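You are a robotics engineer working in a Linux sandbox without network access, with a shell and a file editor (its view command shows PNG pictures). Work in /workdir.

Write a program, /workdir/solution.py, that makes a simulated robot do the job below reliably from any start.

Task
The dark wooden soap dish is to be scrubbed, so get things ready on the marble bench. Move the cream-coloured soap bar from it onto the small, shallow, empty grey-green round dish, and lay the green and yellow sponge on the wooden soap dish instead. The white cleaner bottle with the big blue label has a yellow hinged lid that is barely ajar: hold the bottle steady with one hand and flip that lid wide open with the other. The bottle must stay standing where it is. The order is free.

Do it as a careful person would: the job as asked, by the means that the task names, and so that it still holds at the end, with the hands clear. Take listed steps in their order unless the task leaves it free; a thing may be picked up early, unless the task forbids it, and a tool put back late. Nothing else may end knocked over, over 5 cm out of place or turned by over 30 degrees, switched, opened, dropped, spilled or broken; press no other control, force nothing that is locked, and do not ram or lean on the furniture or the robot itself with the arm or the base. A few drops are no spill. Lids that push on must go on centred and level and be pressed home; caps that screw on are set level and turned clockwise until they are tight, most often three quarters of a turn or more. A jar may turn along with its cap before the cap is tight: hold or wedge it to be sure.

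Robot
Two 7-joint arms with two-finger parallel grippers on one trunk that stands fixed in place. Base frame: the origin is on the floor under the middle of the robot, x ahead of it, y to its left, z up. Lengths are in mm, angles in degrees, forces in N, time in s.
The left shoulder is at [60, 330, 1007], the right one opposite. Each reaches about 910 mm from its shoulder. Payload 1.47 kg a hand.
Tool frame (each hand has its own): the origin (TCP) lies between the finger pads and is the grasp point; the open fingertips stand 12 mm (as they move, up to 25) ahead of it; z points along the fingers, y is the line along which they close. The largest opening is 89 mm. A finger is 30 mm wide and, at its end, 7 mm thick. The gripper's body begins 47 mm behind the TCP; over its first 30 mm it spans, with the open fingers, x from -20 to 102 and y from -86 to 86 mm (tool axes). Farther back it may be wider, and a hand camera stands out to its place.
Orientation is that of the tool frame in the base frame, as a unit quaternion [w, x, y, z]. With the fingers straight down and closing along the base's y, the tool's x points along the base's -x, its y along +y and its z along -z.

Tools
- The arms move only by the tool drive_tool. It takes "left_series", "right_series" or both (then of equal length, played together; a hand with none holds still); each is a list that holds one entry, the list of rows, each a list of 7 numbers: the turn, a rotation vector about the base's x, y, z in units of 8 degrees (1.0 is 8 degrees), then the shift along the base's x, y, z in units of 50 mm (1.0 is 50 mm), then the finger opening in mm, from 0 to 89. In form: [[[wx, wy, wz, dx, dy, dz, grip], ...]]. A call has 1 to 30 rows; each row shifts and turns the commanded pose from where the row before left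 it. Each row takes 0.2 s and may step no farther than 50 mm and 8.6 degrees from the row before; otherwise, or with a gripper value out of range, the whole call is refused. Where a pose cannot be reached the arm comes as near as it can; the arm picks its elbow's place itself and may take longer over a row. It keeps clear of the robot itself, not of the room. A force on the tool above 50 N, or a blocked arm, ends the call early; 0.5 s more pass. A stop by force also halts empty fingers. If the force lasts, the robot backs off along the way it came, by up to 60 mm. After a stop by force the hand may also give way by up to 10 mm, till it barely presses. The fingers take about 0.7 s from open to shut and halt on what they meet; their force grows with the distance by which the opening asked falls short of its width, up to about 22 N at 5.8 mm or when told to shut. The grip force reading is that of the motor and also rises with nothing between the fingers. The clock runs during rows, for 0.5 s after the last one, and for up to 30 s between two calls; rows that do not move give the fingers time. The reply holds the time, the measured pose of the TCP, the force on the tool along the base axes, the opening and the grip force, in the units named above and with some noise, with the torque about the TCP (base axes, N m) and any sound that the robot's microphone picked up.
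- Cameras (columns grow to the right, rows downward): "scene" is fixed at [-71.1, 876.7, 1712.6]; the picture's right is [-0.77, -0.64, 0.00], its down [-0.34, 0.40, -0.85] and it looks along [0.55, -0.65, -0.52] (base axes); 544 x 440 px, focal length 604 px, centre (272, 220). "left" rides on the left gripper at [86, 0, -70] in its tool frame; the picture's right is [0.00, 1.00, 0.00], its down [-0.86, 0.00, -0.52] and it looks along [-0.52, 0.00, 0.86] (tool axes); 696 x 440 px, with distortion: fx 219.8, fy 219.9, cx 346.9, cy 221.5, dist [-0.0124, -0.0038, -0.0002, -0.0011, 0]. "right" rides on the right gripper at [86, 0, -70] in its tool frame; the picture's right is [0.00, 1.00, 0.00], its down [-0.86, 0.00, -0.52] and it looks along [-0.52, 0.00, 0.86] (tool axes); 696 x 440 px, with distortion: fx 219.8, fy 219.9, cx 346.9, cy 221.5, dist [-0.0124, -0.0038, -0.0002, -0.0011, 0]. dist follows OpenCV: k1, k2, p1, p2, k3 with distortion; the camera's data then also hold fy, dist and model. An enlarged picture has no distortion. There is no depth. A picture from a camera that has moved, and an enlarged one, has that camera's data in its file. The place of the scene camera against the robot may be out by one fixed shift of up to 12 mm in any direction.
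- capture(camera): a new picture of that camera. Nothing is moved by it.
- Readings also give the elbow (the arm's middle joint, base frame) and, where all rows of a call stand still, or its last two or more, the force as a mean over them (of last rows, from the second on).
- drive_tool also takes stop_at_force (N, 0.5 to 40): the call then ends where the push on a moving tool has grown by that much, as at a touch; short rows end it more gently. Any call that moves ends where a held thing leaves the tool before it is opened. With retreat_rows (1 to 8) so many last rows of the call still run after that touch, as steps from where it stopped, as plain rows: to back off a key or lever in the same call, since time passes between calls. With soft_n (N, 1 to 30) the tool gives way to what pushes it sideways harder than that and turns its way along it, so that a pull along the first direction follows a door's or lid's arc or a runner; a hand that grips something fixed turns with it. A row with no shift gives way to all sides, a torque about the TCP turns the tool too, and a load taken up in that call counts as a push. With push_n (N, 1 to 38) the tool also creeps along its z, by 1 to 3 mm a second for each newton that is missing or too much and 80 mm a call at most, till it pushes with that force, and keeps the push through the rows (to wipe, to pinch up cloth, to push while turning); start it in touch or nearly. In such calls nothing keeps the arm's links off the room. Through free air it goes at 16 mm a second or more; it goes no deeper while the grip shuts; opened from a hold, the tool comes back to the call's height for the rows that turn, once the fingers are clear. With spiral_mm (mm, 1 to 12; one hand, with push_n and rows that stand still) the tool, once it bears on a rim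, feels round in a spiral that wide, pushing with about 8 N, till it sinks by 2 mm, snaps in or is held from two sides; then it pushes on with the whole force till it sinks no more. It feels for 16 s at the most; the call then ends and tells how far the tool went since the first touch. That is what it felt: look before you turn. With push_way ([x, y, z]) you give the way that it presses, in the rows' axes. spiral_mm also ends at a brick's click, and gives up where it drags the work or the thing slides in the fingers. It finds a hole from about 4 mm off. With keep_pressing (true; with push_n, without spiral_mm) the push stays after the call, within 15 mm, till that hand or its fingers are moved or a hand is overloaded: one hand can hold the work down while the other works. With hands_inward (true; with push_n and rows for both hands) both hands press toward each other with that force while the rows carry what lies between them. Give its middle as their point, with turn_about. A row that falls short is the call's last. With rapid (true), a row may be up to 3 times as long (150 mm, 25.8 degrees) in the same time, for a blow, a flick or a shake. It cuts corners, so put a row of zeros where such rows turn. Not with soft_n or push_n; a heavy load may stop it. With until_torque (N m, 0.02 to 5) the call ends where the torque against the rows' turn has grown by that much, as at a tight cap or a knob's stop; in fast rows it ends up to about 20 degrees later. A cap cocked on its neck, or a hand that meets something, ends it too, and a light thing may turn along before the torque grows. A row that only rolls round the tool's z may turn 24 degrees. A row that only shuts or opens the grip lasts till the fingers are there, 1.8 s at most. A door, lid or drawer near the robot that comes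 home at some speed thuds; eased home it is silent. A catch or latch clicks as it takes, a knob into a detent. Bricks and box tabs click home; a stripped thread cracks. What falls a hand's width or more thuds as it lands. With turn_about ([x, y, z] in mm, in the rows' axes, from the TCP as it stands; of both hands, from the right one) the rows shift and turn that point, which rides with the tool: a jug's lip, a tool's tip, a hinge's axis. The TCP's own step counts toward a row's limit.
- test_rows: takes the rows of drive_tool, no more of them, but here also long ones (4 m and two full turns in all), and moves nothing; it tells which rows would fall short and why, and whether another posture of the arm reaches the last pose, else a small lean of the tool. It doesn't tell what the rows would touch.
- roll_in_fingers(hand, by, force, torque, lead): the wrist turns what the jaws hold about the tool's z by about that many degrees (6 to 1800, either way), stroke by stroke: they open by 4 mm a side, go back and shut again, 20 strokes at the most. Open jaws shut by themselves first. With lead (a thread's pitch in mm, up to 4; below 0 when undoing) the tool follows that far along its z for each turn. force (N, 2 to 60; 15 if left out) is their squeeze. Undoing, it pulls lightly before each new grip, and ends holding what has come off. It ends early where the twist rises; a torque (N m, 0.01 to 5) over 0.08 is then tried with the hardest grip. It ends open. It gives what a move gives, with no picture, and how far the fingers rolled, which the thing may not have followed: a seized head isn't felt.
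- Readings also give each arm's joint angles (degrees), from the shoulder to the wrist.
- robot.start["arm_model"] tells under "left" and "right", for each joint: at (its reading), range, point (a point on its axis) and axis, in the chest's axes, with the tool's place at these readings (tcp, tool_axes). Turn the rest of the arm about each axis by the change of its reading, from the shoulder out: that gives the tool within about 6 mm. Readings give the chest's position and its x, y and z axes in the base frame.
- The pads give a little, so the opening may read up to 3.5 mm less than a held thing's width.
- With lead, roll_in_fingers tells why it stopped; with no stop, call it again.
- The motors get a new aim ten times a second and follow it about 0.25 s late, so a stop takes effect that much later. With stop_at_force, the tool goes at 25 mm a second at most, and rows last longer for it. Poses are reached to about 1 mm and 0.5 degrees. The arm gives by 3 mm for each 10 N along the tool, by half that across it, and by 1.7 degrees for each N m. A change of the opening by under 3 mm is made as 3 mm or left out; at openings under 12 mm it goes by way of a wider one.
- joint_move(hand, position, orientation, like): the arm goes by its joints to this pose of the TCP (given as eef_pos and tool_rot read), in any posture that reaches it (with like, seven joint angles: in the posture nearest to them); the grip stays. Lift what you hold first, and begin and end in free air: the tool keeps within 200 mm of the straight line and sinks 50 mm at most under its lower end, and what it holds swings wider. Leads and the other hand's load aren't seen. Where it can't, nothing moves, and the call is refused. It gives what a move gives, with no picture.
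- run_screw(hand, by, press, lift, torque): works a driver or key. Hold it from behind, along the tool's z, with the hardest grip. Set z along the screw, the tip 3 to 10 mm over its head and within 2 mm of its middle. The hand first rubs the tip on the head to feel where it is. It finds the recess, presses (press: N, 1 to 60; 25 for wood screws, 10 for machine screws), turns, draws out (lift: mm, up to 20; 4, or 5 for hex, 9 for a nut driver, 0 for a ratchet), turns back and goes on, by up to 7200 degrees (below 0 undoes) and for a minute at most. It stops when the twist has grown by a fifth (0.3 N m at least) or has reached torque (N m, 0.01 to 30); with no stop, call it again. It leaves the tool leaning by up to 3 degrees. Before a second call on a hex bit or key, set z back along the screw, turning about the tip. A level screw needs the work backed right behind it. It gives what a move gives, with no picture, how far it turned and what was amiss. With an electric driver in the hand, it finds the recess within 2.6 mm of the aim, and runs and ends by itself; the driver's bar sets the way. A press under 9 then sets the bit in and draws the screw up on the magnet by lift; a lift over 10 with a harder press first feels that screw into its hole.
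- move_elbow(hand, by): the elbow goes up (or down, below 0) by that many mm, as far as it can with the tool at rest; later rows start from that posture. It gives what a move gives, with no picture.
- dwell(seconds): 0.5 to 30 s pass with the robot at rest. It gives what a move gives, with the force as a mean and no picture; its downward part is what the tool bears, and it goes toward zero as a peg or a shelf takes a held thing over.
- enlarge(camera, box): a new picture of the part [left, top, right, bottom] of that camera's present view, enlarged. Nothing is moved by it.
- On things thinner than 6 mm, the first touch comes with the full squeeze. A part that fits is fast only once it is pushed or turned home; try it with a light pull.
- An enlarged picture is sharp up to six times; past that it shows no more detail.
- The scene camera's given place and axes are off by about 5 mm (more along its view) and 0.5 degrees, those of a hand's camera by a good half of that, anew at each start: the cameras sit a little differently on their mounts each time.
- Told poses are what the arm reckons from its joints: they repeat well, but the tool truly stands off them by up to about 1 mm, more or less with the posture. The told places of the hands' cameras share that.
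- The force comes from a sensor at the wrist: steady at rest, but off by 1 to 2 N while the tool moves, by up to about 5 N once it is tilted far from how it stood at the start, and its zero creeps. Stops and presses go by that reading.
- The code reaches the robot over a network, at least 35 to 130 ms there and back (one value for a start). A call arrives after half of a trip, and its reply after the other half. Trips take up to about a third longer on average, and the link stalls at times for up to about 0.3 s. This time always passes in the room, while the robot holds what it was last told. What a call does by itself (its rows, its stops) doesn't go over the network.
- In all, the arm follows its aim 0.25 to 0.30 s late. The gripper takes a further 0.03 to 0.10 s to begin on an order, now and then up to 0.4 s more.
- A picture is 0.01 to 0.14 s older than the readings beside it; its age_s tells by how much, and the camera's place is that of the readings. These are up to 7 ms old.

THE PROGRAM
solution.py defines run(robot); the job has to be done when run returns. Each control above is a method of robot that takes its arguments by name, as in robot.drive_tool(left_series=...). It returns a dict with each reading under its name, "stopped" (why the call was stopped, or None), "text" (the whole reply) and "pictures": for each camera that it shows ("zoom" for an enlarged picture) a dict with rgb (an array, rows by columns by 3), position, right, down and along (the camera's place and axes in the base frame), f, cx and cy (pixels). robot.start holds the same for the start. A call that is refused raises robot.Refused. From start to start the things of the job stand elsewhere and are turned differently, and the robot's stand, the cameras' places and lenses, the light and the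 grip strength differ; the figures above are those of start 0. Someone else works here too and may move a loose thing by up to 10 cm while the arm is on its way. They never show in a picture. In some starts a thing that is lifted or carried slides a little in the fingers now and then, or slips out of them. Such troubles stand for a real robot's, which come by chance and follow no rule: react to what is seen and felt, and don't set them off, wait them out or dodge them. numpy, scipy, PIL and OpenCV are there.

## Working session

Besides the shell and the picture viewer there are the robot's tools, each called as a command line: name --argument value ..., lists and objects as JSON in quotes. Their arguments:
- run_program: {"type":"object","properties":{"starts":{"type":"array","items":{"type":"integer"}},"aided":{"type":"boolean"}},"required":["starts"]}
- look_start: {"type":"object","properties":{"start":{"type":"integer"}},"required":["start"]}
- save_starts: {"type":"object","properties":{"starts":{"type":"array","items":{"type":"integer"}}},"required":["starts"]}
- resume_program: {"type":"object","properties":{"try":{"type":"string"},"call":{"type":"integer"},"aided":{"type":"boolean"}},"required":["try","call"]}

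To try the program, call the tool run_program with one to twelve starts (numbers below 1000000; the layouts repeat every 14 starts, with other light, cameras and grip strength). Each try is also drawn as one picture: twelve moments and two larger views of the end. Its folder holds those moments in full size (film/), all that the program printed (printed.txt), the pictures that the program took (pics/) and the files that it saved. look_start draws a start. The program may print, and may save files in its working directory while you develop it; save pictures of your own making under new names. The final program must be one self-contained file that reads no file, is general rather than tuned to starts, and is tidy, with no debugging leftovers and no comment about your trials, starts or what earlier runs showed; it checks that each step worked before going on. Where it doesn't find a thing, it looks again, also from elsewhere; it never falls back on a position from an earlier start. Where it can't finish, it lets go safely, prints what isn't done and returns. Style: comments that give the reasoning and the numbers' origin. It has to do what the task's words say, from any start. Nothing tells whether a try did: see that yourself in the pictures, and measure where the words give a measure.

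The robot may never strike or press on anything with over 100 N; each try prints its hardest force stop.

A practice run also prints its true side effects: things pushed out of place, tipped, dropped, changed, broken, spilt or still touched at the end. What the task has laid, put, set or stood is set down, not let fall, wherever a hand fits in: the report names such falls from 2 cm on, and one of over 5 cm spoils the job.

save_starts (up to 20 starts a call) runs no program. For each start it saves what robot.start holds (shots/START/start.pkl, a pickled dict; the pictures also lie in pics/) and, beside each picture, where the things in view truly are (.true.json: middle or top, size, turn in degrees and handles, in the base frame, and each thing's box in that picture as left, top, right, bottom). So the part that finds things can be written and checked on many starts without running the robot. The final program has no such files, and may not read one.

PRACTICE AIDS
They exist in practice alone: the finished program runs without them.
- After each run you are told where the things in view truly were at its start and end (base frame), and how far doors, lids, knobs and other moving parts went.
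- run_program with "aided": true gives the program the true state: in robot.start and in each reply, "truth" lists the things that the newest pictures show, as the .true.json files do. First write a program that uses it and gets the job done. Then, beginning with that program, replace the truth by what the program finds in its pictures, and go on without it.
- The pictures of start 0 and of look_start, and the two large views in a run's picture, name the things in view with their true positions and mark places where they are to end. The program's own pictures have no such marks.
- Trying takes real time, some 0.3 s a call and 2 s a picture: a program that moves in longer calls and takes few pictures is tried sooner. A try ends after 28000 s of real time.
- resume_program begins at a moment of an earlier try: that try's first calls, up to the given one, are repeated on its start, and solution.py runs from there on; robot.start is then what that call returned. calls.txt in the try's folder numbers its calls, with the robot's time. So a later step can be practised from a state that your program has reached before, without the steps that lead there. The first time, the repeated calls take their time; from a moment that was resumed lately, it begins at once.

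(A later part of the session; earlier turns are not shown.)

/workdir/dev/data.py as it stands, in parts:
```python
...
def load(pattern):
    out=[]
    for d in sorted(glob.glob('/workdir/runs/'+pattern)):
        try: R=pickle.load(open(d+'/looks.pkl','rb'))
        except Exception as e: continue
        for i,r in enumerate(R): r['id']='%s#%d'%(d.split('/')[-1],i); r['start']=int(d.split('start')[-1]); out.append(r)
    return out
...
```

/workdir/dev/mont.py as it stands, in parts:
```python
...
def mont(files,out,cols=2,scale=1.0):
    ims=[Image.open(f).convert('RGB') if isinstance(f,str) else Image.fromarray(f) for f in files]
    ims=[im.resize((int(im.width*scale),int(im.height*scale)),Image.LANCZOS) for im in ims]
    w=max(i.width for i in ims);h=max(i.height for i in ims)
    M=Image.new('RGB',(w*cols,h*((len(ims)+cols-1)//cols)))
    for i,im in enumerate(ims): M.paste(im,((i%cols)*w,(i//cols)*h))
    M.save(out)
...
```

```bash
cd /workdir && cat src/e_act.py dev/fromtruth.py dev/debug.py
```

```text
# ---------------------------------------------------------------- working the robot

class Hands:
    """The two arms with their newest readings."""

    def __init__(self, robot):
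        self.robot, self.readings = robot, dict(robot.start)
        self.arms = {hand: Arm(robot.start, hand) for hand in HANDS}
        self.asked = {hand: OPEN for hand in HANDS}

    def call(self, control, **arguments):
        reply = getattr(self.robot, control)(**arguments)
        self.readings.update(reply)
        return reply

    def tool(self, hand):
        w, x, y, z = self.readings[hand + "_tool_rot"]
        return pose(self.readings[hand + "_eef_pos"], Rotation.from_quat([x, y, z, w]).as_matrix())

    def joints(self, hand):
        return np.array(self.readings[hand + "_joint angles"])

    def width(self, hand):
        return self.readings[hand + "_gripper_width"]

    def holds(self, hand):
        """Empty fingers reach the opening asked; even the sponge keeps them over 1 mm wider."""
        return self.width(hand) > self.asked[hand] + 0.7

    def balls(self, hand):
        return np.concatenate(self.arms[hand].balls(self.joints(hand), min(self.width(hand), OPEN)))

    def play(self, hand, rows, **options):
        """Run the rows, 30 to a call; returns why they were stopped, or None."""
        for first in range(0, len(rows), 30):
            series = {hand + "_series": [np.array(rows[first:first + 30], float).tolist()]}
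            stopped = self.call("drive_tool", **series, **options)["stopped"]
            if stopped:
                DEBUG("stopped", hand, stopped)
                return stopped
        return None

    def drive(self, hand, goals, step, **options):
        """Move straight from goal to goal, by at most step mm and 6 degrees a row."""
        rows, at = [], self.tool(hand)
        for goal in goals:
            shift = goal[:3, 3] - at[:3, 3]
            turn = Rotation.from_matrix(goal[:3, :3] @ at[:3, :3].T).as_rotvec(degrees=True)
            count = int(max(np.linalg.norm(shift) / step, np.linalg.norm(turn) / 6)) + 1
            rows += count * [[*turn / count / 8, *shift / count / 50, self.asked[hand]]]
            at = goal
        # The arm follows 0.3 s late; a still row lets it arrive before it is read.
        return self.play(hand, rows + [[0] * 6 + [self.asked[hand]]], **options)

    def reach(self, hand, goals, step, **options):
        """Drive to where nothing should be in the way, and make sure that the hand got there."""
        stopped = self.drive(hand, goals, step, **options)
        miss = np.linalg.norm(self.tool(hand)[:3, 3] - goals[-1][:3, 3])
        if stopped or miss > 5:
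            raise Retry(f"the {hand} hand ended {miss:.0f} mm short ({stopped or 'out of reach'})")

    def grip(self, hand, *openings):
        self.asked[hand] = openings[-1]
        self.play(hand, [[0] * 6 + [opening] for opening in (*openings, openings[-1])])

    def swing(self, hand, postures):
        """Go through the postures by the joints; returns whether the arm kept to them.

        Short pieces leave joint_move no reason to choose a way or a posture of its own.
        """
        for start, end in zip(postures, postures[1:]):
            for q in np.linspace(start, end, int(np.abs(end - start).max() / 40) + 2)[1:]:
                tool = self.arms[hand].chain(q)[0]
                x, y, z, w = Rotation.from_matrix(tool[:3, :3]).as_quat().tolist()
                try:
                    reply = self.call("joint_move", hand=hand, position=tool[:3, 3].tolist(),
                                      orientation=[w, x, y, z], like=q.tolist())
                except self.robot.Refused:
                    DEBUG("refused", q)
                    return False
                if reply["stopped"]:
                    raise Retry(f"the {hand} arm was stopped on its way ({reply['stopped']})")
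                if np.abs(self.joints(hand) - q).max() > 20:
                    DEBUG("strayed", q, self.joints(hand))
                    return False
        return True


class Eyes:
    """The cameras on the two hands. They are nearer and truer than the scene camera."""

    def __init__(self, hands):
        self.hands = hands
        self.shift = {hand: np.zeros(3) for hand in HANDS}

    def calibrate(self, hand):
        """Find the camera's true place; returns whether the fingers stood out well enough for it."""
        picture = self.hands.call("capture", camera=hand)["pictures"][hand]
        shift, clearness = camera_shift(View(picture, np.zeros(3)), self.hands.width(hand))
        DEBUG("calibrate", hand, shift, round(clearness, 2))
        if clearness > 0.8:
            self.shift[hand] = shift
        return clearness > 0.8

    def view(self, hand, centre=None, radius=None):
        """A new view, enlarged round a centre that looks small, with the arms blanked out."""
        box, depth = None, np.inf
        if centre is not None:
            lens = self.hands.robot.start["pictures"][hand]
            *across, depth = carried(np.linalg.inv(self.hands.tool(hand) @ MOUNT), [centre])[0]
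            scale = lens["f"] / max(depth, 1)
            pixel, size = np.multiply(across, scale) + [lens["cx"], lens["cy"]], lens["rgb"].shape[1::-1]
            if radius * scale < 170 and (pixel > 0).all() and (pixel < size).all():
                box = np.clip([pixel - radius * scale, pixel + radius * scale], 0, size).astype(int).ravel().tolist()
        if box:
            picture = self.hands.call("enlarge", camera=hand, box=box)["pictures"]["zoom"]
        else:
            picture = self.hands.call("capture", camera=hand)["pictures"][hand]
        view = View(picture, self.shift[hand])
        balls = np.concatenate([self.hands.balls(each) for each in HANDS])
        depths = view.depth(balls[:, :3])
        return view.without(balls=balls[(depths > balls[:, 3] + 10) & (depths < depth)])

    def survey(self, known):
        """The bench and the things on it, from both cameras. known is how they lay before."""
        bench = Bench([self.view(hand) for hand in HANDS])
        yellow = [np.float32(view.tints[..., 2] > 0.6) for view in bench.views]
        x, y, _ = next(bench.patches(yellow, BENCH_Z + HINGE_HEIGHT, 24))
        bottle = fit_bottle([self.view(hand, (x, y, BENCH_Z + 130), 130) for hand in HANDS],
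                            Thing("bottle", x, y, BENCH_Z, 0.0))
        things = {"bottle": bottle} if bottle else {}
        for name in ("sponge", "soap", "dish", "tray"):      # those that may hide others come first
            heights = [BENCH_Z] if name in SEAT else [BENCH_Z + 3, BENCH_Z + SEAT["dish"]]
            thing = find_flat(bench, name, heights, things.values()) or covered(name, things, known)
            if thing:
                things[name] = thing
        for name in things.keys() & SQUEEZE.keys():
            # What a load lies on tells its height better than the pictures do.
            views = [view.without(hiding(things, name)) for view in bench.views]
            things[name] = fit_flat(views, replace(things[name], z=resting_height(things, name)), 12)[0]
        bench.map_clutter(things.values())
        return bench, things

    def measure(self, things, name, cameras):
        """The thing's place anew, how well it fits there (0 to 1), and how much of it is in sight."""
        known = things[name]
        if name == "bottle":
            cap = CapFit([self.view(hand, hinge(known)[:3, 3], 100) for hand in cameras], known)
            bottle = cap.refine(known, (8, 4, 2, 1, 0.4), lid=3)
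            return bottle, cap.overlap(bottle), 1.0
        views = [self.view(hand, known.pose[:3, 3], 100).without(hiding(things, name)) for hand in cameras]
        return fit_flat(views, known, 48)


def hiding(things, name):
    """The other things that stand high enough to hide part of this one."""
    return [thing for thing in things.values() if thing.name != name and thing.name not in SEAT]


def covered(name, things, known):
    """A dish that is nowhere in sight is under a load: the one that is, or was, at its last place."""
    if name not in known:
        # As the task says, the soap is on the tray to begin with.
        first = name == "tray" and "soap" in things
        return replace(things["soap"], name=name, z=BENCH_Z) if first else None
    dish, loads = known[name], [load for load in SQUEEZE if name in SEAT and load in things]
    if any(things[load].distance(dish) < ON_TOP for load in loads):
        return dish
    for load in loads:
        if load in known and known[load].distance(dish) < ON_TOP:    # they were moved together
            return replace(things[load], name=name, z=BENCH_Z)
    return dish if any(things[load].distance(dish) < 2 * ON_TOP for load in loads) else None


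def resting_height(things, name):
    """A load lies on a dish, on the bench, or aslant with one end on a rim."""
    load = replace(things[name], z=BENCH_Z - 10)     # its balls' middles are then level with the rims
    for dish in things.keys() & SEAT.keys():
        if things[dish].distance(load) < ON_TOP:
            return BENCH_Z + SEAT[dish]
    for dish in things.keys() & SEAT.keys():
        if box_gap(placed(load.pose, load_balls(name)), things[dish].pose, *boxes(things[dish])[0][1:]) < -8:
            return BENCH_Z + 0.6 * SIZE[dish][2]
    return BENCH_Z


# ---------------------------------------------------------------- the job

STEPS = {"soap": "the soap is not on the round dish",
         "sponge": "the sponge is not on the wooden soap dish",
         "bottle": "the bottle's lid is not wide open"}
ONTO = {"soap": "dish", "sponge": "tray"}


class Job:
    # Poses (position, azimuth, pitch) of the left hand, mirrored for the right. All are well
    # above the bottle. A nearly level hand has the marble behind its fingers.
    LEVEL = (((560, 240, 1195), -10, 13), ((570, 330, 1195), 0, 10), ((560, 420, 1195), 10, 14))
    LOOKOUTS = (((470, 200, 1220), 0, 50), ((540, 340, 1260), 0, 55), ((500, 130, 1300), 0, 50))
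    PARKED = ((480, 440, 1230), -10, 45)

    def __init__(self, robot):
        self.hands = Hands(robot)
        self.arms, self.eyes = self.hands.arms, Eyes(self.hands)
        self.bench, self.things, self.last_seen = None, {}, {}

    def posture(self, hand, position, azimuth, pitch):
        """The posture with the least twist in the arm for one of the poses above."""
        goal = pose(np.multiply(position, [1, SIDE[hand], 1]), aim(azimuth * SIDE[hand], pitch))
        q = self.arms[hand].postures(goal[None])[1]
        return q[np.abs(q[:, [2, 4, 6]]).sum(1).argmin()]

    def transit(self, hand, posture):
        for attempt in range(6):
            start = self.hands.joints(hand)
            if np.abs(start - posture).max() < 5:
                return
            room = Room(self.last_seen | self.things, self.bench, self.hands.balls(OTHER[hand]))
            way = plan_transit(room, self.arms[hand], start, posture, OPEN, attempt)
            if way is None or attempt: DEBUG("transit", hand, attempt, way)
            if way is not None and self.hands.swing(hand, way):
                return
        raise Retry(f"there is no clear way for the {hand} arm")

    def park(self, hand):
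        self.transit(hand, self.posture(hand, *self.PARKED))

    def calibrate(self):
        """Without a clear picture of its fingers a camera keeps its told place, good to about 3 mm."""
        for hand in HANDS:
            for place in self.LEVEL:
                self.transit(hand, self.posture(hand, *place))
                if self.eyes.calibrate(hand):
                    break

    def survey(self):
        """Look over the bench, and again from other places for as long as a thing is missing."""
        self.last_seen |= self.things
        views = []
        for place in self.LOOKOUTS:
            for hand in HANDS:
                self.transit(hand, self.posture(hand, *place))
            views.append(self.eyes.survey(self.last_seen))
            self.bench, self.things = max(views, key=lambda seen: len(seen[1]))
            DEBUG("survey", self.bench.front, ERRORS(self, self.things.values()))
            if len(self.things) == len(SIZE):
                return

    def done(self, name):
        """Whether the last survey showed this thing as the task wants it."""
        thing = self.things.get(name)
        if name == "bottle":
            return thing is not None and thing.lid > LID_STOP - 20   # the fit reads up to 10 low
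        dish = self.things.get(ONTO[name])
        if thing is None or dish is None:
            return False
        # Two measurements of 4 mm each lie between a load that is seated and what is seen of it.
        return thing.distance(dish) < 12 and (name == "soap" or abs(wrap(thing.yaw - dish.yaw, 180)) < 15)

    def possible(self, name):
        """Whether the things for this step are in sight, and no other load lies on its dish."""
        if name == "bottle":
            return name in self.things
        dish = self.things.get(ONTO[name])
        return name in self.things and dish is not None and all(
            self.things[load].distance(dish) > 2 * ON_TOP for load in ONTO if load != name and load in self.things)

    def check(self, name, *cameras):
        """Measure the thing anew; a plan made for it holds only if it has stayed where it was."""
        known = self.things[name]
        seen, fit, sight = self.eyes.measure(self.things, name, cameras)
        DEBUG("  check", cameras, ERRORS(self, [seen]), round(fit, 2), round(sight, 2), "moved", round(seen.distance(known), 1))
        if fit < 0.45 or sight < 0.3:
            raise Retry(f"the {name} is not to be seen where it was")
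        self.things[name] = seen
        if seen.distance(known) > 15 or abs(seen.yaw - known.yaw) > 15:
            raise Retry(f"the {name} has been moved")
        return seen

    def deliver(self, name):
        """Bring the load to its dish, or to a spot on the way where it can be gripped anew."""
        dish = self.things[ONTO[name]]
        seat = Thing(name, dish.x, dish.y, dish.z + SEAT[dish.name], dish.yaw if dish.name == "tray" else np.nan)
        rooms = {OTHER[hand]: Room(self.things, self.bench, np.concatenate(arm.balls(self.posture(hand, *self.PARKED), OPEN)))
                 for hand, arm in self.arms.items()}
        plan = plan_delivery(rooms, self.arms, self.things[name], seat)
        if plan is None:
            raise Retry(f"there is no clear way for the {name}")
        hand = plan.hand
        DEBUG("plan", name, hand, round(plan.cost, 1), plan.goal, desc(self.things[name].pose @ plan.grasp), plan.way[:, :3, 3].round().tolist())
        self.park(OTHER[hand])
        self.transit(hand, plan.posture)
        for back in (45, 0):         # with a fresh look before each stretch
            self.hands.reach(hand, [backed(self.check(name, hand).pose @ plan.grasp, back)], 25, stop_at_force=6)
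        self.hands.grip(hand, SIZE[name][1] + 6, SQUEEZE[name])
        DEBUG("gripped", self.hands.width(hand), self.hands.readings[hand + "_grasp_force"])
        if not self.hands.holds(hand):
            raise Retry(f"the fingers missed the {name}")
        self.carry(plan, dish if plan.goal.distance(seat) < 1 else None)

    def carry(self, plan, dish):
        """Take the gripped load to the plan's goal; if that fails, put it back where it was."""
        hand, name, hands = plan.hand, plan.goal.name, self.hands
        origin, passed = self.things[name], []
        lifted = raised(hands.tool(hand), plan.way[0, 2, 3] - hands.tool(hand)[2, 3])
        try:
            for stage, goal in enumerate([lifted, *plan.way[1:]]):
                hands.reach(hand, [goal], 20 if stage else 8)
                passed.append(goal)
                carried_pose = hands.tool(hand) @ np.linalg.inv(plan.grasp)
                self.things[name] = Thing(name, *carried_pose[:3, 3], np.degrees(np.arctan2(*carried_pose[1::-1, 0])))
                if not hands.holds(hand):
                    raise Retry(f"the {name} slipped out")
                if dish and stage >= 2:
                    self.check_dish(dish)
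        except Retry:
            if hands.holds(hand):
                hands.drive(hand, passed[::-1], 20)
                self.set_down(hand, origin, plan.grasp)
            raise
        self.set_down(hand, plan.goal, plan.grasp)

    def check_dish(self, dish):
        seen, fit, sight = self.eyes.measure(self.things, dish.name, HANDS)
        DEBUG("  dish", ERRORS(self, [seen]), round(fit, 2), round(sight, 2), "moved", round(seen.distance(dish), 1))

    def set_down(self, hand, goal, grasp):
        """Lower the load till it bears, down to the bench if need be, let go and draw back."""
        hands = self.hands
        lowest = raised(hands.tool(hand), BENCH_Z + grasp[2, 3] - 3 - hands.tool(hand)[2, 3])
        stopped = hands.drive(hand, [lowest], 2, stop_at_force=3)
        DEBUG("down", stopped, (hands.tool(hand) - goal.pose @ grasp)[:3, 3], hands.readings[hand + "_force"], hands.width(hand))
        hands.grip(hand, OPEN)
        self.things[goal.name] = goal
        hands.reach(hand, [backed(hands.tool(hand), 80)], 15)

    def open_lid(self):
        plans = plan_flip(Room(self.things, self.bench), self.arms, self.things["bottle"])
        if plans is None:
            raise Retry("there is no clear way to the bottle for both hands")
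        hold, flip = plans
        DEBUG("hold", hold.hand, round(hold.cost, 1), desc(hold.grasp), hold.grasp[:3, 3], "flip", desc(flip.grasp))
        self.park(flip.hand)
        self.hold_bottle(hold)
        self.flip_lid(flip)
        self.park(flip.hand)
        self.hands.grip(hold.hand, min(self.hands.width(hold.hand) + 8, OPEN), OPEN)
        self.hands.reach(hold.hand, [backed(self.hands.tool(hold.hand), HOLD_STAND_OFF)], 15)

    def hold_bottle(self, plan):
        hand, hands = plan.hand, self.hands
        self.transit(hand, plan.posture)
        for back in (55, 0):         # this hand tells left from right, the parked one the distance
            hands.reach(hand, [backed(self.check("bottle", *HANDS).pose @ plan.grasp, back)], 25, stop_at_force=6)
        # The fingers pause just short of the bottle, so as to meet it slowly.
        across = SIZE["bottle"][int(abs(plan.grasp[1, 1]) > 0.7)]
        hands.grip(hand, min(across + 8, OPEN), across + 3, across - 8)
        DEBUG("held", hands.width(hand), hands.readings[hand + "_grasp_force"], hands.readings[hand + "_force"])
        if abs(hands.width(hand) - across) > 5:
            raise Retry("the fingers did not close squarely on the bottle")

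    def flip_lid(self, plan):
        """Slide a finger into the gap and take the lid round its hinge to the stop."""
        hand, hands = plan.hand, self.hands
        self.transit(hand, plan.posture)
        bottle = self.check("bottle", hand)
        # Along their closing line the holding fingers know the bottle's middle to a millimetre.
        holder = hands.tool(OTHER[hand])
        line = holder[:2, 1]
        x, y = [bottle.x, bottle.y] + line * (line @ (holder[:2, 3] - [bottle.x, bottle.y]))
        bottle = replace(bottle, x=x, y=y)
        DEBUG("  felt", ERRORS(self, [bottle]))
        hands.reach(hand, [nose_at(bottle, plan.grasp, 58, 9)], 15)
        sweep = [(34, 16)] + [(31, angle) for angle in range(30, 121, 10)]
        hands.reach(hand, [nose_at(bottle, plan.grasp, *place) for place in sweep], 3, stop_at_force=8)
        # The lid runs about 7 degrees ahead of the nose, and a light touch tells its stop.
        stopped = hands.drive(hand, [nose_at(bottle, plan.grasp, 31, angle) for angle in (130, 137, 144)], 2, stop_at_force=4)
        DEBUG("flipped", stopped, hands.readings[hand + "_force"])
        self.things["bottle"] = replace(bottle, lid=LID_STOP)
        away = raised(hands.tool(hand), 45)
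        hands.reach(hand, [away, backed(away, 70)], 15)

    def free_hands(self):
        """Draw the hands out of their work, an empty one first so that the bottle stays held."""
        for hand in sorted(HANDS, key=self.hands.holds):
            if self.hands.asked[hand] < OPEN:
                self.hands.grip(hand, OPEN)
            if self.hands.tool(hand)[2, 3] < BENCH_Z + 300:
                self.hands.drive(hand, [backed(self.hands.tool(hand), 70)], 15, stop_at_force=10)


def run(robot):
    job = Job(robot)
    SETUP(job)
    failures = dict.fromkeys(STEPS, 0)
    # Three steps, two changes of hands and the closing survey take six rounds; the rest are spare.
    for attempt in range(16):
        step = None
        try:
            if attempt == 0:
                job.calibrate()
            job.survey()
            steps = [name for name in STEPS if not job.done(name) and job.possible(name) and failures[name] < 5]
            if not steps or attempt == 15:
                break
            step = min(steps, key=failures.get)
            job.open_lid() if step == "bottle" else job.deliver(step)
        except (Retry, robot.Refused) as trouble:
            print("Looking again:", trouble)
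            DEBUG("RETRY", trouble)
            if step:
                failures[step] += 1
            job.free_hands()
    undone = [text for name, text in STEPS.items() if not job.done(name)]
    print("Not done: " + "; ".join(undone) if undone else "Done: soap and sponge are in place and the lid is open.")
    FINISH(job)
def from_truth(T):
    out={}
    for n,t in T.items():
        k={'soap bar':'soap','trinket dish':'dish','soap dish':'tray','cream cleaner':'bottle','sponge':'sponge'}.get(n)
        if not k: continue
        x,y,z=t['centre']
        if k=='sponge':
            c=np.array(t['corners'])[:,:2];e=[c[1]-c[0],c[2]-c[1]];e=max(e,key=np.linalg.norm)
            out[k]=Thing(k,x,y,z-16,np.degrees(np.arctan2(e[1],e[0])))
        else:
            out[k]=Thing(k,x,y,t['foot_top_z'][0],t['yaw']-90)
    if 'bottle' in out and 'cream cleaner flip lid' in T: out['bottle'].lid=T['cream cleaner flip lid']['now']
    return out
import pickle,time
np.set_printoptions(precision=1,suppress=True,linewidth=250)
Thing.__repr__=lambda t:'%s(%.0f %.0f %.0f y%.0f%s)'%(t.name,t.x,t.y,t.z,t.yaw,' lid%.0f'%t.lid if t.name=='bottle' else '')
_J=[]; RECORD=[]; _T={}
def DEBUG(*a):
    with open('log.txt','a') as f: print('%5.0f'%(_J[0].hands.readings['t'] if _J else 0),*a,file=f)
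def desc(P):
    z=P[:3,2]; return 'az %.0f pitch %.0f cam %s'%(np.degrees(np.arctan2(z[1],z[0])),np.degrees(np.arcsin(-z[2])),P[:3,0].round(1))
def SETUP(job):
    _J.append(job); call=job.hands.call
    def wrapped(control,**k):
        r=call(control,**k)
        if control in('capture','enlarge'):
            for t in r.get('truth',[]):
                n=t['name']
                if n in _T and n in('soap dish','trinket dish','cream cleaner') and np.linalg.norm(np.subtract(t['centre'],_T[n]['centre']))>4: DEBUG('  !! moved',n,_T[n]['centre'],t['centre'])
                _T[n]=t
            RECORD.append(dict(hand=k['camera'],fn=[f.f_code.co_name for f in (sys._getframe(1),sys._getframe(2),sys._getframe(3),sys._getframe(4),sys._getframe(5))],pic=list(r['pictures'].values())[0],T=dict(_T),things={n:vars(t).copy() for n,t in job.things.items()},shift=job.eyes.shift[k['camera']],S={k:v for k,v in job.hands.readings.items() if k not in('pictures','truth','text')}))
        return r
    job.hands.call=wrapped
import sys
def ERRORS(job,things):
    T=from_truth(_T); out=[]
    for t in things:
        s=repr(t)
        if t.name in T:
            u=T[t.name]; s+='[%.1f %.1f %.0f y%.0f%s]'%(t.x-u.x,t.y-u.y,t.z-u.z,0 if t.name=='dish' else wrap(t.yaw-u.yaw,360 if t.name=='bottle' else 180),' lid%.0f'%u.lid if t.name=='bottle' else '')
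        out.append(s)
    return ' '.join(out)
def FINISH(job):
    pickle.dump(RECORD,open('looks.pkl','wb'))
```

```bash
cd /workdir && grep -H -E "RETRY|!!|calibrate|transit|refused|strayed" runs/016_start1/log.txt runs/017_start*/log.txt | sed 's#runs/##; s#/log.txt##' | cut -c1-200; ls runs/017_start17; grep -v "cand\|   bottle" runs/017_start17/log.txt | cut -c1-330
```

```text
016_start1:    6 calibrate left [ 1.6 -4.2  1.8] 0.89
016_start1:   12 calibrate right [ 0.9 -1.2  0.9] 0.9
017_start14:    6 calibrate left [-1.4 -1.2 -4.1] 0.7
017_start14:    8 calibrate left [-1.4 -1.1 -4.4] 0.88
017_start14:   14 calibrate right [ 0.5  1.1 -1.9] 0.89
017_start16:    6 calibrate left [-1.9 -0.9  2.3] 0.82
017_start16:   12 calibrate right [-2.7 -0.1 -0.1] 0.94
017_start17:    6 calibrate left [ 0.3  3.3 -0.8] 0.68
017_start17:    7 calibrate left [ 0.3  3.6 -1.3] 0.72
017_start17:    9 calibrate left [-0.8  2.7 -3.6] 0.61
017_start17:   15 calibrate right [-0.5  0.7 -0.2] 0.91
017_start18:    7 calibrate left [ 0.   1.1 -1.1] 0.87
017_start18:   14 calibrate right [ 1.4  1.1 -2.7] 0.92
017_start19:    6 calibrate left [-0.2 -1.5  0.7] 0.82
017_start19:   12 calibrate right [-1.6 -3.7 -1. ] 0.93
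017_start20:    6 calibrate left [-3.6 -0.4 -2.7] 0.86
017_start20:   12 calibrate right [-4.1 -0.4 -1.5] 0.89
017_start21:    7 calibrate left [ 0.2 -2.8 -8. ] 0.79
017_start21:    9 calibrate left [ 0.2 -2.6 -8. ] 0.83
017_start21:   15 calibrate right [-2.7  0.8 -0.7] 0.88
017_start22:    6 calibrate left [-1.9  1.9  0.9] 0.81
017_start22:   13 calibrate right [-1.4 -3.4  7.3] 0.88
017_start23:    7 calibrate left [-0.6 -1.1  2.3] 0.77
017_start23:    8 calibrate left [-0.6 -1.2  2.3] 0.88
017_start23:   14 calibrate right [0.2 1.1 2.4] 0.93
017_start24:    6 calibrate left [-0.3 -0.3  1.5] 0.86
017_start24:   12 calibrate right [ 2.5  0.3 -2.7] 0.9
017_start25:    6 calibrate left [ 3.1 -0.4  0.4] 0.8
017_start25:   12 calibrate right [-0.2 -1.1 -6.2] 0.9
017_start26:    6 calibrate left [-0.3  0.5  0.4] 0.8
017_start26:   13 calibrate right [ 0.2 -0.1  1.7] 0.92
calls.txt
film
film.png
log.txt
looks.pkl
pics
printed.txt
solution.py
    6 calibrate left [ 0.3  3.3 -0.8] 0.68
    7 calibrate left [ 0.3  3.6 -1.3] 0.72
    9 calibrate left [-0.8  2.7 -3.6] 0.61
   15 calibrate right [-0.5  0.7 -0.2] 0.91
   22 survey 520.0 bottle(627 -1 840 y309 lid22)[1.0 1.4 0 y-3 lid20] sponge(644 234 840 y-55)[3.5 2.0 0 y0] soap(632 -248 845 y90)[1.5 1.5 0 y-0] dish(783 -314 840 y0)[1.0 2.5 0 y0] tray(632 -250 840 y90)[2.0 0.0 0 y-0]
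   22 plan soap right 0.7 soap(783 -314 860 y10) az 90 pitch 80 cam [0.  1.  0.2] [[632.0, -248.0, 915.0], [682.0, -270.0, 915.0], [732.0, -292.0, 915.0], [783.0, -314.0, 915.0]]
   33   check ('right',) soap(629 -248 845 y90)[-1.0 1.5 0 y0] 0.97 1.0 moved 2.5
   37   check ('right',) soap(629 -248 845 y90)[-1.0 1.5 0 y-0] 0.96 1.0 moved 0.0
   41 gripped 68.0 24.0
   47   dish dish(782 -315 840 y0)[0.5 2.0 0 y0] 0.83 0.96 moved 0.7
   49   dish dish(780 -319 840 y0)[-2.0 -2.0 0 y0] 0.88 0.21 moved 5.4
   53 stopped right stopped in row 15 (right hand): the force on the tool changed by as much as was asked; the commanded pose now lies on the row's line, as far along as the tool got
   53 down stopped in row 15 (right hand): the force on the tool changed by as much as was asked; the commanded pose now lies on the row's line, as far along as the tool got [0.5 0.  0.7] [-0.3, -0.3, -1.5] 68.0
   62 survey 520.0 bottle(627 -0 840 y309 lid21)[0.6 1.6 0 y-3 lid20] sponge(644 234 840 y-55)[3.5 1.5 0 y0] soap(784 -314 860 y9)[2.0 1.5 0 y-1] dish(783 -314 840 y0)[1.0 2.5 0 y0] tray(633 -248 840 y-90)[3.0 1.5 0 y0]
   62 plan sponge left 3.1 sponge(756 7 840 y-91) az -55 pitch 40 cam [ 0.4 -0.5  0.8] [[644.0, 234.0, 906.0], [682.0, 158.0, 906.0], [719.0, 83.0, 906.0], [756.0, 7.0, 906.0]]
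   86   check ('left',) sponge(644 229 840 y-56)[2.5 -3.0 0 y-0] 0.98 1.0 moved 4.6
   90   check ('left',) sponge(644 230 840 y-56)[2.5 -2.5 0 y-0] 0.98 1.0 moved 0.5
   94 gripped 44.5 6.7
  105 stopped left stopped in row 17 (left hand): the force on the tool changed by as much as was asked; the commanded pose now lies on the row's line, as far along as the tool got
  105 down stopped in row 17 (left hand): the force on the tool changed by as much as was asked; the commanded pose now lies on the row's line, as far along as the tool got [ 0.5 -0.5  4.5] [0.2, 0.4, 2.4] 44.5
  117 survey 520.0 bottle(627 -0 840 y309 lid21)[1.0 1.6 0 y-3 lid20] sponge(759 10 840 y-89)[3.0 1.5 0 y1] soap(784 -314 860 y9)[2.0 1.5 0 y-1] dish(783 -314 840 y0)[1.0 2.5 0 y0] tray(632 -248 840 y-90)[2.5 1.5 0 y0]
  117 plan sponge left 14.4 sponge(717 -137 840 y4) az -89 pitch 40 cam [ 0.  -0.6  0.8] [[759.0, 10.0, 906.0], [738.0, -46.0, 1136.0], [732.0, -92.0, 1136.0], [717.0, -137.0, 906.0]]
  139   check ('left',) sponge(756 6 840 y-90)[0.5 -3.0 0 y-0] 0.98 1.0 moved 5.1
  143   check ('left',) sponge(756 6 840 y-90)[0.5 -3.0 0 y0] 0.98 1.0 moved 0.0
  147 gripped 44.5 6.0
  161 stopped left stopped in row 16 (left hand): the force on the tool changed by as much as was asked; the commanded pose now lies on the row's line, as far along as the tool got
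  161 down stopped in row 16 (left hand): the force on the tool changed by as much as was asked; the commanded pose now lies on the row's line, as far along as the tool got [ 0.2 -1.5  4.9] [-0.1, 0.6, 2.3] 43.9
  173 survey 520.0 bottle(627 0 840 y310 lid22)[1.0 2.0 0 y-2 lid20] sponge(716 -136 840 y6)[1.5 2.5 0 y0] soap(784 -314 860 y10)[2.0 1.0 0 y-0] dish(783 -314 840 y0)[1.0 2.5 0 y0] tray(632 -248 840 y-90)[2.5 1.5 0 y0]
  173 plan sponge right 0.7 sponge(632 -248 845 y-90) az 6 pitch 80 cam [1.  0.1 0.2] [[716.0, -136.0, 905.0], [688.0, -173.0, 905.0], [660.0, -211.0, 905.0], [632.0, -248.0, 905.0]]
  183   check ('right',) sponge(714 -136 840 y5)[0.0 1.5 0 y-0] 0.99 1.0 moved 1.8
  187   check ('right',) sponge(714 -136 840 y6)[0.0 1.5 0 y0] 0.99 1.0 moved 0.0
  192 gripped 44.9 7.5
  197   dish tray(632 -250 840 y-90)[1.5 0.0 0 y0] 0.94 0.96 moved 1.8
  200   dish tray(634 -246 840 y-90)[4.5 3.5 0 y0] 0.97 0.5 moved 2.8
  203 stopped right stopped in row 13 (right hand): the force on the tool changed by as much as was asked; the commanded pose now lies on the row's line, as far along as the tool got
  203 down stopped in row 13 (right hand): the force on the tool changed by as much as was asked; the commanded pose now lies on the row's line, as far along as the tool got [ 0.  -0.5  6. ] [-0.6, -0.3, 1.7] 44.5
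  212 survey 520.0 bottle(627 -1 840 y309 lid21)[1.0 1.4 0 y-3 lid20] sponge(634 -246 845 y90)[1.5 2.5 0 y-0] soap(784 -314 860 y9)[2.0 1.0 0 y-1] dish(783 -314 840 y0)[1.0 2.5 0 y0] tray(632 -248 840 y-90)[2.5 1.5 0 y0]
  212 hold left 2.8 az 90 pitch -0 cam [-0. -0.  1.] [ -0. -12.  90.] flip az 150 pitch 28 cam [-0.4 -0.9 -0.2]
  221   check ('left', 'right') bottle(624 -1 840 y309 lid23)[-1.6 0.6 0 y-3 lid20] 0.86 1.0 moved 2.7
  224   check ('left', 'right') bottle(624 -1 840 y309 lid20)[-1.6 1.2 0 y-3 lid20] 0.86 1.0 moved 0.6
  230 held 45.6 19.0 [0.5, -2.0, 1.6]
  238   check ('right',) bottle(624 1 840 y309 lid20)[-0.6 1.6 0 y-3 lid20] 0.98 1.0 moved 1.4
  238   felt bottle(625 -0 840 y309 lid20)[0.2 0.6 0 y-3 lid20]
  249 flipped None [-0.7, 0.0, 1.3]
  272 survey 520.0 bottle(625 1 840 y314 lid147)[0.2 2.0 0 y2 lid150] sponge(634 -247 845 y90)[1.5 2.0 0 y-0] soap(784 -314 860 y9)[2.0 1.0 0 y-1] dish(783 -314 840 y0)[1.0 2.5 0 y0] tray(632 -248 840 y-90)[2.5 1.5 0 y0]
```

```bash
cd /workdir && grep -H -E "  dish " runs/016_start1/log.txt runs/017_start*/log.txt | sed 's#runs/##; s#/log.txt##' | cut -c1-200; grep -H -E "gripped|held|felt|flipped" runs/016_start1/log.txt runs/017_start*/log.txt | sed 's#runs/##; s#/log.txt##' | cut -c1-170
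```

```text
016_start1:   42   dish dish(818 -279 840 y0)[1.0 0.0 0 y0] 0.96 0.5 moved 3.2
016_start1:   44   dish dish(815 -290 840 y0)[-2.0 -11.0 0 y0] 0.82 0.21 moved 12.0
016_start1:  134   dish tray(664 -182 840 y-1)[-16.5 17.5 0 y89] 0.94 0.29 moved 23.7
016_start1:  138   dish tray(676 -195 840 y90)[-4.5 5.0 0 y-0] 0.95 0.58 moved 6.4
017_start14:   47   dish dish(759 -217 840 y0)[-1.0 3.0 0 y0] 0.93 0.21 moved 2.2
017_start14:   49   dish dish(782 -165 840 y0)[21.5 55.0 0 y0] 0.5 0.58 moved 56.8
017_start14:  141   dish tray(630 -194 840 y-89)[0.5 5.5 0 y1] 0.9 0.33 moved 4.1
017_start14:  144   dish tray(630 -194 840 y-90)[0.5 6.0 0 y0] 0.88 0.46 moved 4.6
017_start16:   45   dish dish(790 -222 840 y0)[0.0 -2.0 0 y0] 0.67 1.04 moved 2.2
017_start16:   47   dish dish(798 -236 840 y0)[7.5 -16.5 0 y0] 0.68 0.67 moved 14.6
017_start16:   88   dish tray(650 -106 840 y-138)[20.5 43.5 0 y-48] 0.66 0.54 moved 49.0
017_start16:   90   dish tray(644 -138 840 y0)[14.5 12.0 0 y-90] 0.6 1.21 moved 19.1
017_start17:   47   dish dish(782 -315 840 y0)[0.5 2.0 0 y0] 0.83 0.96 moved 0.7
017_start17:   49   dish dish(780 -319 840 y0)[-2.0 -2.0 0 y0] 0.88 0.21 moved 5.4
017_start17:  197   dish tray(632 -250 840 y-90)[1.5 0.0 0 y0] 0.94 0.96 moved 1.8
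017_start17:  200   dish tray(634 -246 840 y-90)[4.5 3.5 0 y0] 0.97 0.5 moved 2.8
017_start18:   45   dish dish(762 -218 840 y0)[1.5 1.5 0 y0] 0.72 0.83 moved 2.5
017_start18:   47   dish dish(768 -236 840 y0)[7.5 -15.5 0 y0] 0.76 0.5 moved 16.0
017_start18:  138   dish tray(620 -208 840 y116)[-10.5 -8.5 0 y26] 0.65 0.29 moved 15.7
017_start18:  140   dish tray(670 -216 840 y174)[40.0 -15.5 0 y84] 0.66 0.58 moved 39.9
017_start19:   44   dish dish(819 -271 840 y0)[0.0 3.0 0 y0] 0.76 0.96 moved 2.5
017_start19:   46   dish dish(830 -294 840 y0)[11.5 -20.5 0 y0] 0.74 0.21 moved 28.6
017_start19:   86   dish tray(630 -201 840 y90)[1.0 -1.0 0 y0] 0.92 1.12 moved 1.6
017_start19:   88   dish tray(632 -195 840 y90)[3.5 5.0 0 y0] 0.73 0.71 moved 5.4
017_start20:   44   dish dish(779 -80 840 y0)[0.0 0.5 0 y0] 0.96 0.29 moved 1.8
017_start20:   46   dish dish(777 -91 840 y0)[-2.0 -11.0 0 y0] 0.83 0.21 moved 10.5
017_start20:   86   dish tray(630 0 840 y-90)[0.5 0.0 0 y-0] 0.96 1.42 moved 2.0
017_start20:   89   dish tray(630 0 840 y-90)[0.0 0.0 0 y-0] 0.95 0.75 moved 1.5
017_start21:   49   dish dish(763 -260 840 y0)[2.0 0.5 0 y0] 0.84 0.88 moved 1.8
017_start21:   51   dish dish(767 -276 840 y0)[6.0 -15.0 0 y0] 0.72 0.46 moved 14.3
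017_start21:   90   dish tray(630 -200 840 y-90)[0.0 -0.5 0 y0] 0.87 2.0 moved 2.1
017_start21:   93   dish tray(630 -202 840 y-90)[-0.5 -1.5 0 y0] 0.98 0.5 moved 2.5
017_start22:   44   dish dish(786 -260 840 y0)[-0.5 0.5 0 y0] 0.66 0.83 moved 3.6
017_start22:   46   dish dish(820 -296 840 y0)[34.5 -35.5 0 y0] 0.52 0.42 moved 53.7
017_start22:  147   dish tray(630 -196 840 y90)[0.0 4.0 0 y0] 0.91 0.54 moved 3.2
017_start22:  152   dish tray(626 -197 840 y87)[-3.5 3.0 0 y-3] 0.87 0.38 moved 2.1
017_start23:   47   dish dish(808 -216 840 y0)[1.5 -0.5 0 y0] 0.71 1.75 moved 1.4
017_start23:   49   dish dish(810 -230 840 y0)[3.0 -14.5 0 y0] 0.71 0.46 moved 13.2
017_start23:  110   dish tray(633 -149 840 y-90)[3.0 1.0 0 y0] 0.97 2.0 moved 2.5
017_start23:  113   dish tray(632 -144 840 y-90)[2.5 6.0 0 y0] 0.97 0.5 moved 7.1
017_start24:   42   dish dish(808 -268 840 y0)[-2.0 2.5 0 y0] 0.61 0.71 moved 4.1
017_start24:   44   dish dish(814 -290 840 y0)[4.0 -20.5 0 y0] 0.76 0.38 moved 19.6
017_start24:  138   dish tray(677 -250 840 y23)[-3.0 0.5 0 y-67] 0.58 0.58 moved 2.5
017_start24:  142   dish tray(688 -281 840 y14)[7.5 -31.0 0 y-76] 0.73 0.29 moved 31.2
017_start25:   45   dish dish(823 -269 840 y0)[1.0 2.0 0 y0] 0.82 0.92 moved 1.8
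017_start25:   47   dish dish(842 -255 840 y0)[20.5 16.0 0 y0] 0.45 0.58 moved 24.7
017_start25:  103   dish tray(632 -199 840 y-88)[1.5 1.0 0 y2] 0.95 0.67 moved 0.5
017_start25:  106   dish tray(635 -198 840 y-92)[5.0 1.5 0 y-2] 0.98 0.46 moved 3.6
017_start26:   44   dish dish(828 -278 840 y0)[-0.5 2.5 0 y0] 0.97 0.42 moved 2.7
017_start26:   46   dish dish(834 -298 840 y0)[5.5 -17.5 0 y0] 0.81 0.29 moved 18.2
017_start26:  164   dish tray(682 -201 840 y-91)[3.5 -1.0 0 y-1] 0.91 0.54 moved 3.2
017_start26:  167   dish tray(680 -200 840 y-89)[0.5 -0.5 0 y1] 0.91 0.54 moved 0.5
016_start1:   37 gripped 68.0 28.1
016_start1:   81 gripped 43.6 8.7
016_start1:  128 gripped 43.2 6.3
016_start1:  174 held 45.6 27.4 [0.9, -1.6, 1.3]
016_start1:  177   felt bottle(699 46 840 y186 lid20)[0.2 -0.7 0 y1 lid20]
016_start1:  188 flipped None [-0.4, -0.2, 1.6]
017_start14:   42 gripped 68.0 26.8
017_start14:   95 gripped 44.8 7.9
017_start14:  135 gripped 44.0 6.2
017_start14:  183 held 45.2 21.0 [0.8, -1.9, 0.6]
017_start14:  187   felt bottle(664 6 840 y133 lid22)[-0.8 -0.6 0 y-1 lid20]
017_start14:  199 flipped None [-0.1, 0.2, 1.8]
017_start16:   40 gripped 68.0 27.9
017_start16:   82 gripped 44.0 7.0
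017_start16:  127 held 79.2 22.1 [2.1, 4.6, 5.4]
017_start16:  131   felt bottle(757 140 840 y197 lid20)[-1.7 -1.2 0 y1 lid20]
017_start16:  143 flipped None [0.5, 0.0, -0.2]
017_start17:   41 gripped 68.0 24.0
017_start17:   94 gripped 44.5 6.7
017_start17:  147 gripped 44.5 6.0
017_start17:  192 gripped 44.9 7.5
017_start17:  230 held 45.6 19.0 [0.5, -2.0, 1.6]
017_start17:  238   felt bottle(625 -0 840 y309 lid20)[0.2 0.6 0 y-3 lid20]
017_start17:  249 flipped None [-0.7, 0.0, 1.3]
017_start18:   41 gripped 68.0 28.1
017_start18:   94 gripped 44.4 7.4
017_start18:  133 gripped 44.8 7.4
017_start18:  175 held 45.2 21.1 [-0.1, 1.3, -1.4]
017_start18:  180   felt bottle(568 111 840 y262 lid19)[0.2 -0.3 0 y1 lid20]
017_start18:  192 flipped None [-0.2, -1.8, 0.7]
017_start19:   39 gripped 68.4 28.2
017_start19:   79 gripped 43.2 7.0
017_start19:  125 held 45.3 27.4 [-1.9, 0.1, 0.0]
017_start19:  132   felt bottle(696 -80 840 y-19 lid21)[-0.1 0.3 0 y-1 lid20]
017_start19:  144 flipped None [1.1, 0.6, 2.1]
017_start20:   39 gripped 68.0 28.0
017_start20:   81 gripped 43.6 9.1
017_start20:  126 held 45.7 27.3 [0.2, -1.8, 3.0]
017_start20:  129   felt bottle(677 150 840 y188 lid21)[-0.3 0.9 0 y1 lid20]
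017_start20:  141 flipped None [-1.8, -1.0, 1.8]
017_start21:   44 gripped 68.0 27.8
017_start21:   83 gripped 44.3 6.9
017_start21:  131 held 45.7 21.8 [2.5, 3.3, 2.6]
017_start21:  138   felt bottle(770 12 840 y206 lid19)[0.6 -0.3 0 y0 lid20]
017_start21:  150 flipped None [-1.7, -0.7, 1.7]
017_start22:   39 gripped 68.0 28.1
017_start22:   90 gripped 44.0 8.0
017_start22:  139 gripped 43.6 6.2
017_start22:  194 held 45.2 28.2 [-1.0, 0.5, 3.4]
017_start22:  199   felt bottle(624 17 840 y212 lid21)[-0.8 0.8 0 y1 lid20]
017_start22:  212 flipped None [-0.2, 0.1, 0.7]
017_start23:   41 gripped 68.0 25.9
017_start23:  101 gripped 44.5 7.0
017_start23:  149 held 45.5 25.5 [-0.6, 0.6, -0.9]
017_start23:  156   felt bottle(642 187 840 y238 lid20)[1.2 -1.3 0 y-1 lid20]
017_start23:  167 flipped None [-0.6, -1.1, 1.3]
017_start24:   38 gripped 67.8 28.0
017_start24:   87 gripped 44.2 8.2
017_start24:  130 gripped 43.5 6.2
017_start24:  180 held 45.1 27.8 [-0.9, 0.3, 0.1]
017_start24:  188   felt bottle(661 -123 840 y121 lid19)[-0.2 -0.9 0 y1 lid20]
017_start24:  199 flipped None [-0.1, 0.3, 0.2]
017_start25:   40 gripped 68.0 27.4
017_start25:   97 gripped 44.4 5.9
017_start25:  144 held 45.2 21.7 [-1.7, 0.7, -0.9]
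017_start25:  151   felt bottle(691 -73 840 y331 lid21)[-0.8 0.6 0 y-1 lid20]
017_start25:  163 flipped stopped in row 8 (left hand): the force on the tool changed by as much as was asked; the commanded pose now lies on the row's line, as far along
017_start26:   40 gripped 67.9 28.0
017_start26:   94 gripped 43.7 6.6
017_start26:  159 gripped 43.1 6.4
017_start26:  205 held 45.3 28.0 [0.0, -1.6, -1.0]
017_start26:  209   felt bottle(675 88 840 y188 lid20)[-0.3 1.0 0 y0 lid20]
017_start26:  221 flipped None [-0.3, -0.3, 1.3]
```

```bash
cd /workdir && cat dev/offline.py dev/data.py dev/mont.py dev/showlooks.py /tmp/p2.py; ls /tmp/*.pkl; ls -la runs/017_start16; cat runs/017_start16/calls.txt | head -40
```

```text
import sys,pickle,time
sys.path.insert(0,'/workdir')
exec(''.join(open('/workdir/src/'+f).read() for f in ('a_head.py','b_arm.py','c_plan.py')))
from tru import truth
np.set_printoptions(precision=1,suppress=True,linewidth=200)
exec(open('/workdir/dev/fromtruth.py').read())
def desc(P):
    z=P[:3,2]; return 'az %.0f pitch %.0f cam %s'%(np.degrees(np.arctan2(z[1],z[0])),np.degrees(np.arcsin(-z[2])),P[:3,0].round(1))
import glob,pickle
def load(pattern):
    out=[]
    for d in sorted(glob.glob('/workdir/runs/'+pattern)):
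        try: R=pickle.load(open(d+'/looks.pkl','rb'))
        except Exception as e: continue
        for i,r in enumerate(R): r['id']='%s#%d'%(d.split('/')[-1],i); r['start']=int(d.split('start')[-1]); out.append(r)
    return out
def toolpose(r,hand):
    w,x,y,z=r['S'][hand+'_tool_rot']; return pose(r['S'][hand+'_eef_pos'],Rotation.from_quat([x,y,z,w]).as_matrix())
_mounts={}
def camtool(r):
    """the tool pose that goes with the picture"""
    p=r['pic']; C=pose(p['position'],np.array([p['right'],p['down'],p['along']]).T)
    if not _mounts:
        st=pickle.load(open('/workdir/shots/0/start.pkl','rb')); q=st['pictures']['left']
        _mounts[0]=pose([86,0,-70],np.array([[0,1,0],[-.856,0,-.517],[-.517,0,.856]]).T)
    return C@np.linalg.inv(_mounts[0])
_arms={}
def arms(r):
    if not _arms:
        st=pickle.load(open('/workdir/shots/0/start.pkl','rb')); _arms.update({h:Arm(st,h) for h in HANDS})
    return _arms
def allballs(r):
    h=r['hand']; o=OTHER[h]; w=min(r['S'][h+'_gripper_width'],89)
    own=placed(camtool(r),np.concatenate([finger_balls(w),hand_balls(w)[:14]]))
    return np.concatenate([own,*arms(r)[o].balls(np.array(r['S'][o+'_joint angles']),min(r['S'][o+'_gripper_width'],89))])
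def draw(v,im,t,col,zs=None):
    p,_=outline(t.name)
    for z in zs or LOOKS[t.name].shows:
        uv=v.project(carried(t.pose,p+[0,0,z]))
        cv2.polylines(im,[np.round(uv*16).astype(np.int32)],True,col,1,cv2.LINE_AA,4)
def shown(v,hid=None):
    im=(255*((np.exp(v.tints@np.linalg.inv(np.array([[1/3,1/3,1/3],[-1,1,0],[0,1,-1]]).T))-8).clip(0,255)/255)**.7).astype('uint8')
    if hid is not None: im[hid]=im[hid]*[.7,.7,1]+[0,0,0]
    return im
import sys
from PIL import Image
def mont(files,out,cols=2,scale=1.0):
    ims=[Image.open(f).convert('RGB') if isinstance(f,str) else Image.fromarray(f) for f in files]
    ims=[im.resize((int(im.width*scale),int(im.height*scale)),Image.LANCZOS) for im in ims]
    w=max(i.width for i in ims);h=max(i.height for i in ims)
    M=Image.new('RGB',(w*cols,h*((len(ims)+cols-1)//cols)))
    for i,im in enumerate(ims): M.paste(im,((i%cols)*w,(i//cols)*h))
    M.save(out)
if __name__=='__main__':
    mont(sys.argv[3:],'/tmp/m.png',int(sys.argv[1]),float(sys.argv[2]))
import pickle,sys,cv2,numpy as np
sys.path.insert(0,'/workdir')
from dev.mont import mont
R=pickle.load(open(sys.argv[1]+'/looks.pkl','rb'))
ims=[]
for i,r in enumerate(R):
    if eval(sys.argv[2]):
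        im=r['pic']['rgb'].copy(); cv2.putText(im,'%d %s %s %s'%(i,r['tag'],r['hand'],r['name']),(5,30),0,1,(255,0,0),2); ims.append(im)
print(len(ims)); mont(ims[:int(sys.argv[5]) if len(sys.argv)>5 else 30],'/tmp/m.png',int(sys.argv[3]),float(sys.argv[4]))
# offline: survey on logged pictures, then plan everything
exec(open('solution.py').read()); exec(open('dev/data.py').read())
DEBUG=lambda *a:None
D=load('01[245]_*'); cal=pickle.load(open('dev/cal.pkl','rb'))
class R: pass
for s in map(int,sys.argv[1:]):
    L=[r for r in D if r['start']==s][:4]
    r=R(); r.start=pickle.load(open(f'shots/{s}/start.pkl','rb')); j=Job(r); it=iter(L)
    def call(control,**k):
        x=next(it); j.hands.readings.update(x['S']); _T.update(x['T']); return {'pictures':{'zoom':x['pic'],x['hand']:x['pic']}}
    j.hands.call=call; j.eyes.shift={h:cal.get((s,h),np.zeros(3)) for h in HANDS}
    t0=time.time(); bench,things=j.eyes.survey({}); print('==',s,bench.front,ERRORS(j,things.values()),round(time.time()-t0,1))
    pickle.dump((bench.front,bench.x[:1,:1],bench.y[:1,:1],bench.distances.astype('float32'),{n:vars(t) for n,t in things.items()}),open(f'/tmp/scene{s}.pkl','wb'))
    rooms=lambda:{OTHER[h]:Room(things,bench,np.concatenate(a.balls(j.posture(h,*j.PARKED),OPEN))) for h,a in j.arms.items()}
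    for name in ONTO:
        dish=things[ONTO[name]]; seat=Thing(name,dish.x,dish.y,dish.z+SEAT[dish.name],dish.yaw if dish.name=='tray' else np.nan)
        for k in range(4):
            t0=time.time(); p=plan_delivery(rooms(),j.arms,things[name],seat)
            if p is None: print('   NO PLAN',name); break
            w=p.way@np.linalg.inv(p.grasp)
            print('  ',name,p.hand,round(p.cost,1),p.goal,desc(things[name].pose@p.grasp),'edge %.0f z %.0f'%(w[:,0,3].min()-bench.front,w[:,2,3].max()-840),round(time.time()-t0,1),'s'); things[name]=p.goal
            if p.goal.distance(seat)<1: break
    t0=time.time(); p=plan_flip(Room(things,bench),j.arms,things['bottle'])
    print('   flip',p and (p[0].hand,round(p[0].cost,1),desc(p[0].grasp),p[0].grasp[2,3],desc(p[1].grasp)),round(time.time()-t0,1),'s')
/tmp/res.pkl
/tmp/scene0.pkl
/tmp/scene1.pkl
/tmp/scene10.pkl
/tmp/scene11.pkl
/tmp/scene12.pkl
/tmp/scene13.pkl
/tmp/scene2.pkl
/tmp/scene3.pkl
/tmp/scene4.pkl
/tmp/scene5.pkl
/tmp/scene6.pkl
/tmp/scene7.pkl
/tmp/scene8.pkl
/tmp/scene9.pkl
total 33040
drwxr-xr-x  4 agent agent     4096 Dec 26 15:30 .
drwxr-xr-x 51 agent agent     4096 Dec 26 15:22 ..
-rw-r--r--  1 agent agent     2152 Jan  1  1970 calls.txt
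drwxr-xr-x  2 agent agent     4096 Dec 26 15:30 film
-rw-r--r--  1 agent agent  1395863 Jan  1  1970 film.png
-rw-r--r--  1 agent agent     7223 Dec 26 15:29 log.txt
-rw-r--r--  1 agent agent 32328285 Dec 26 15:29 looks.pkl
drwxr-xr-x  2 agent agent     4096 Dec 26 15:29 pics
-rw-r--r--  1 agent agent       56 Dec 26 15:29 printed.txt
-rw-r--r--  1 agent agent    71640 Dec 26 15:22 solution.py
1 1.5 s joint_move
2 2.8 s joint_move
3 4.4 s joint_move
4 6.0 s joint_move
5 6.1 s capture
6 7.7 s joint_move
7 9.1 s joint_move
8 10.7 s joint_move
9 12.3 s joint_move
10 12.4 s capture
11 14.2 s joint_move
12 15.8 s joint_move
13 17.5 s joint_move
14 19.1 s joint_move
15 19.2 s capture
16 19.3 s capture
17 19.5 s enlarge
18 19.6 s enlarge
19 25.2 s joint_move
20 27.6 s joint_move
21 29.1 s joint_move
22 30.6 s joint_move
23 30.6 s enlarge
24 35.0 s drive_tool
25 35.1 s enlarge
26 37.9 s drive_tool
27 39.5 s drive_tool
28 41.5 s drive_tool
29 43.2 s drive_tool
30 44.8 s drive_tool
31 44.9 s enlarge
32 45.0 s enlarge
33 46.8 s drive_tool
34 46.9 s enlarge
35 47.0 s enlarge
36 51.0 s drive_tool
37 52.2 s drive_tool
38 54.2 s drive_tool
39 56.4 s joint_move
40 57.6 s joint_move
```

```bash
cd /workdir && cat > /tmp/d1.py <<'EOF'
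exec(open('solution.py').read()); exec(open('dev/data.py').read())
from dev.mont import mont
DEBUG=lambda *a:None
D=[r for r in load('01[67]_*') if 'check_dish' in r['fn']]
pickle.dump(D,open('/tmp/dishlooks.pkl','wb'))
print(len(D))
ims=[]
for r in D:
    if r['start'] in (16,24):
        im=cv2.resize(r['pic']['rgb'],(330,330)); cv2.putText(im,r['id'][4:]+r['hand'],(5,20),0,.6,(255,0,0),2); ims.append(im)
mont(ims,'/tmp/m.png',4)
EOF
PYTHONPATH=/workdir python3 /tmp/d1.py
```

```text
Traceback (most recent call last):
  File "/tmp/d1.py", line 1, in <module>
    exec(open('solution.py').read()); exec(open('dev/data.py').read())
    ~~~~^^^^^^^^^^^^^^^^^^^^^^^^^^^^
  File "<string>", line 8, in <module>
ModuleNotFoundError: No module named 'cv2'
```

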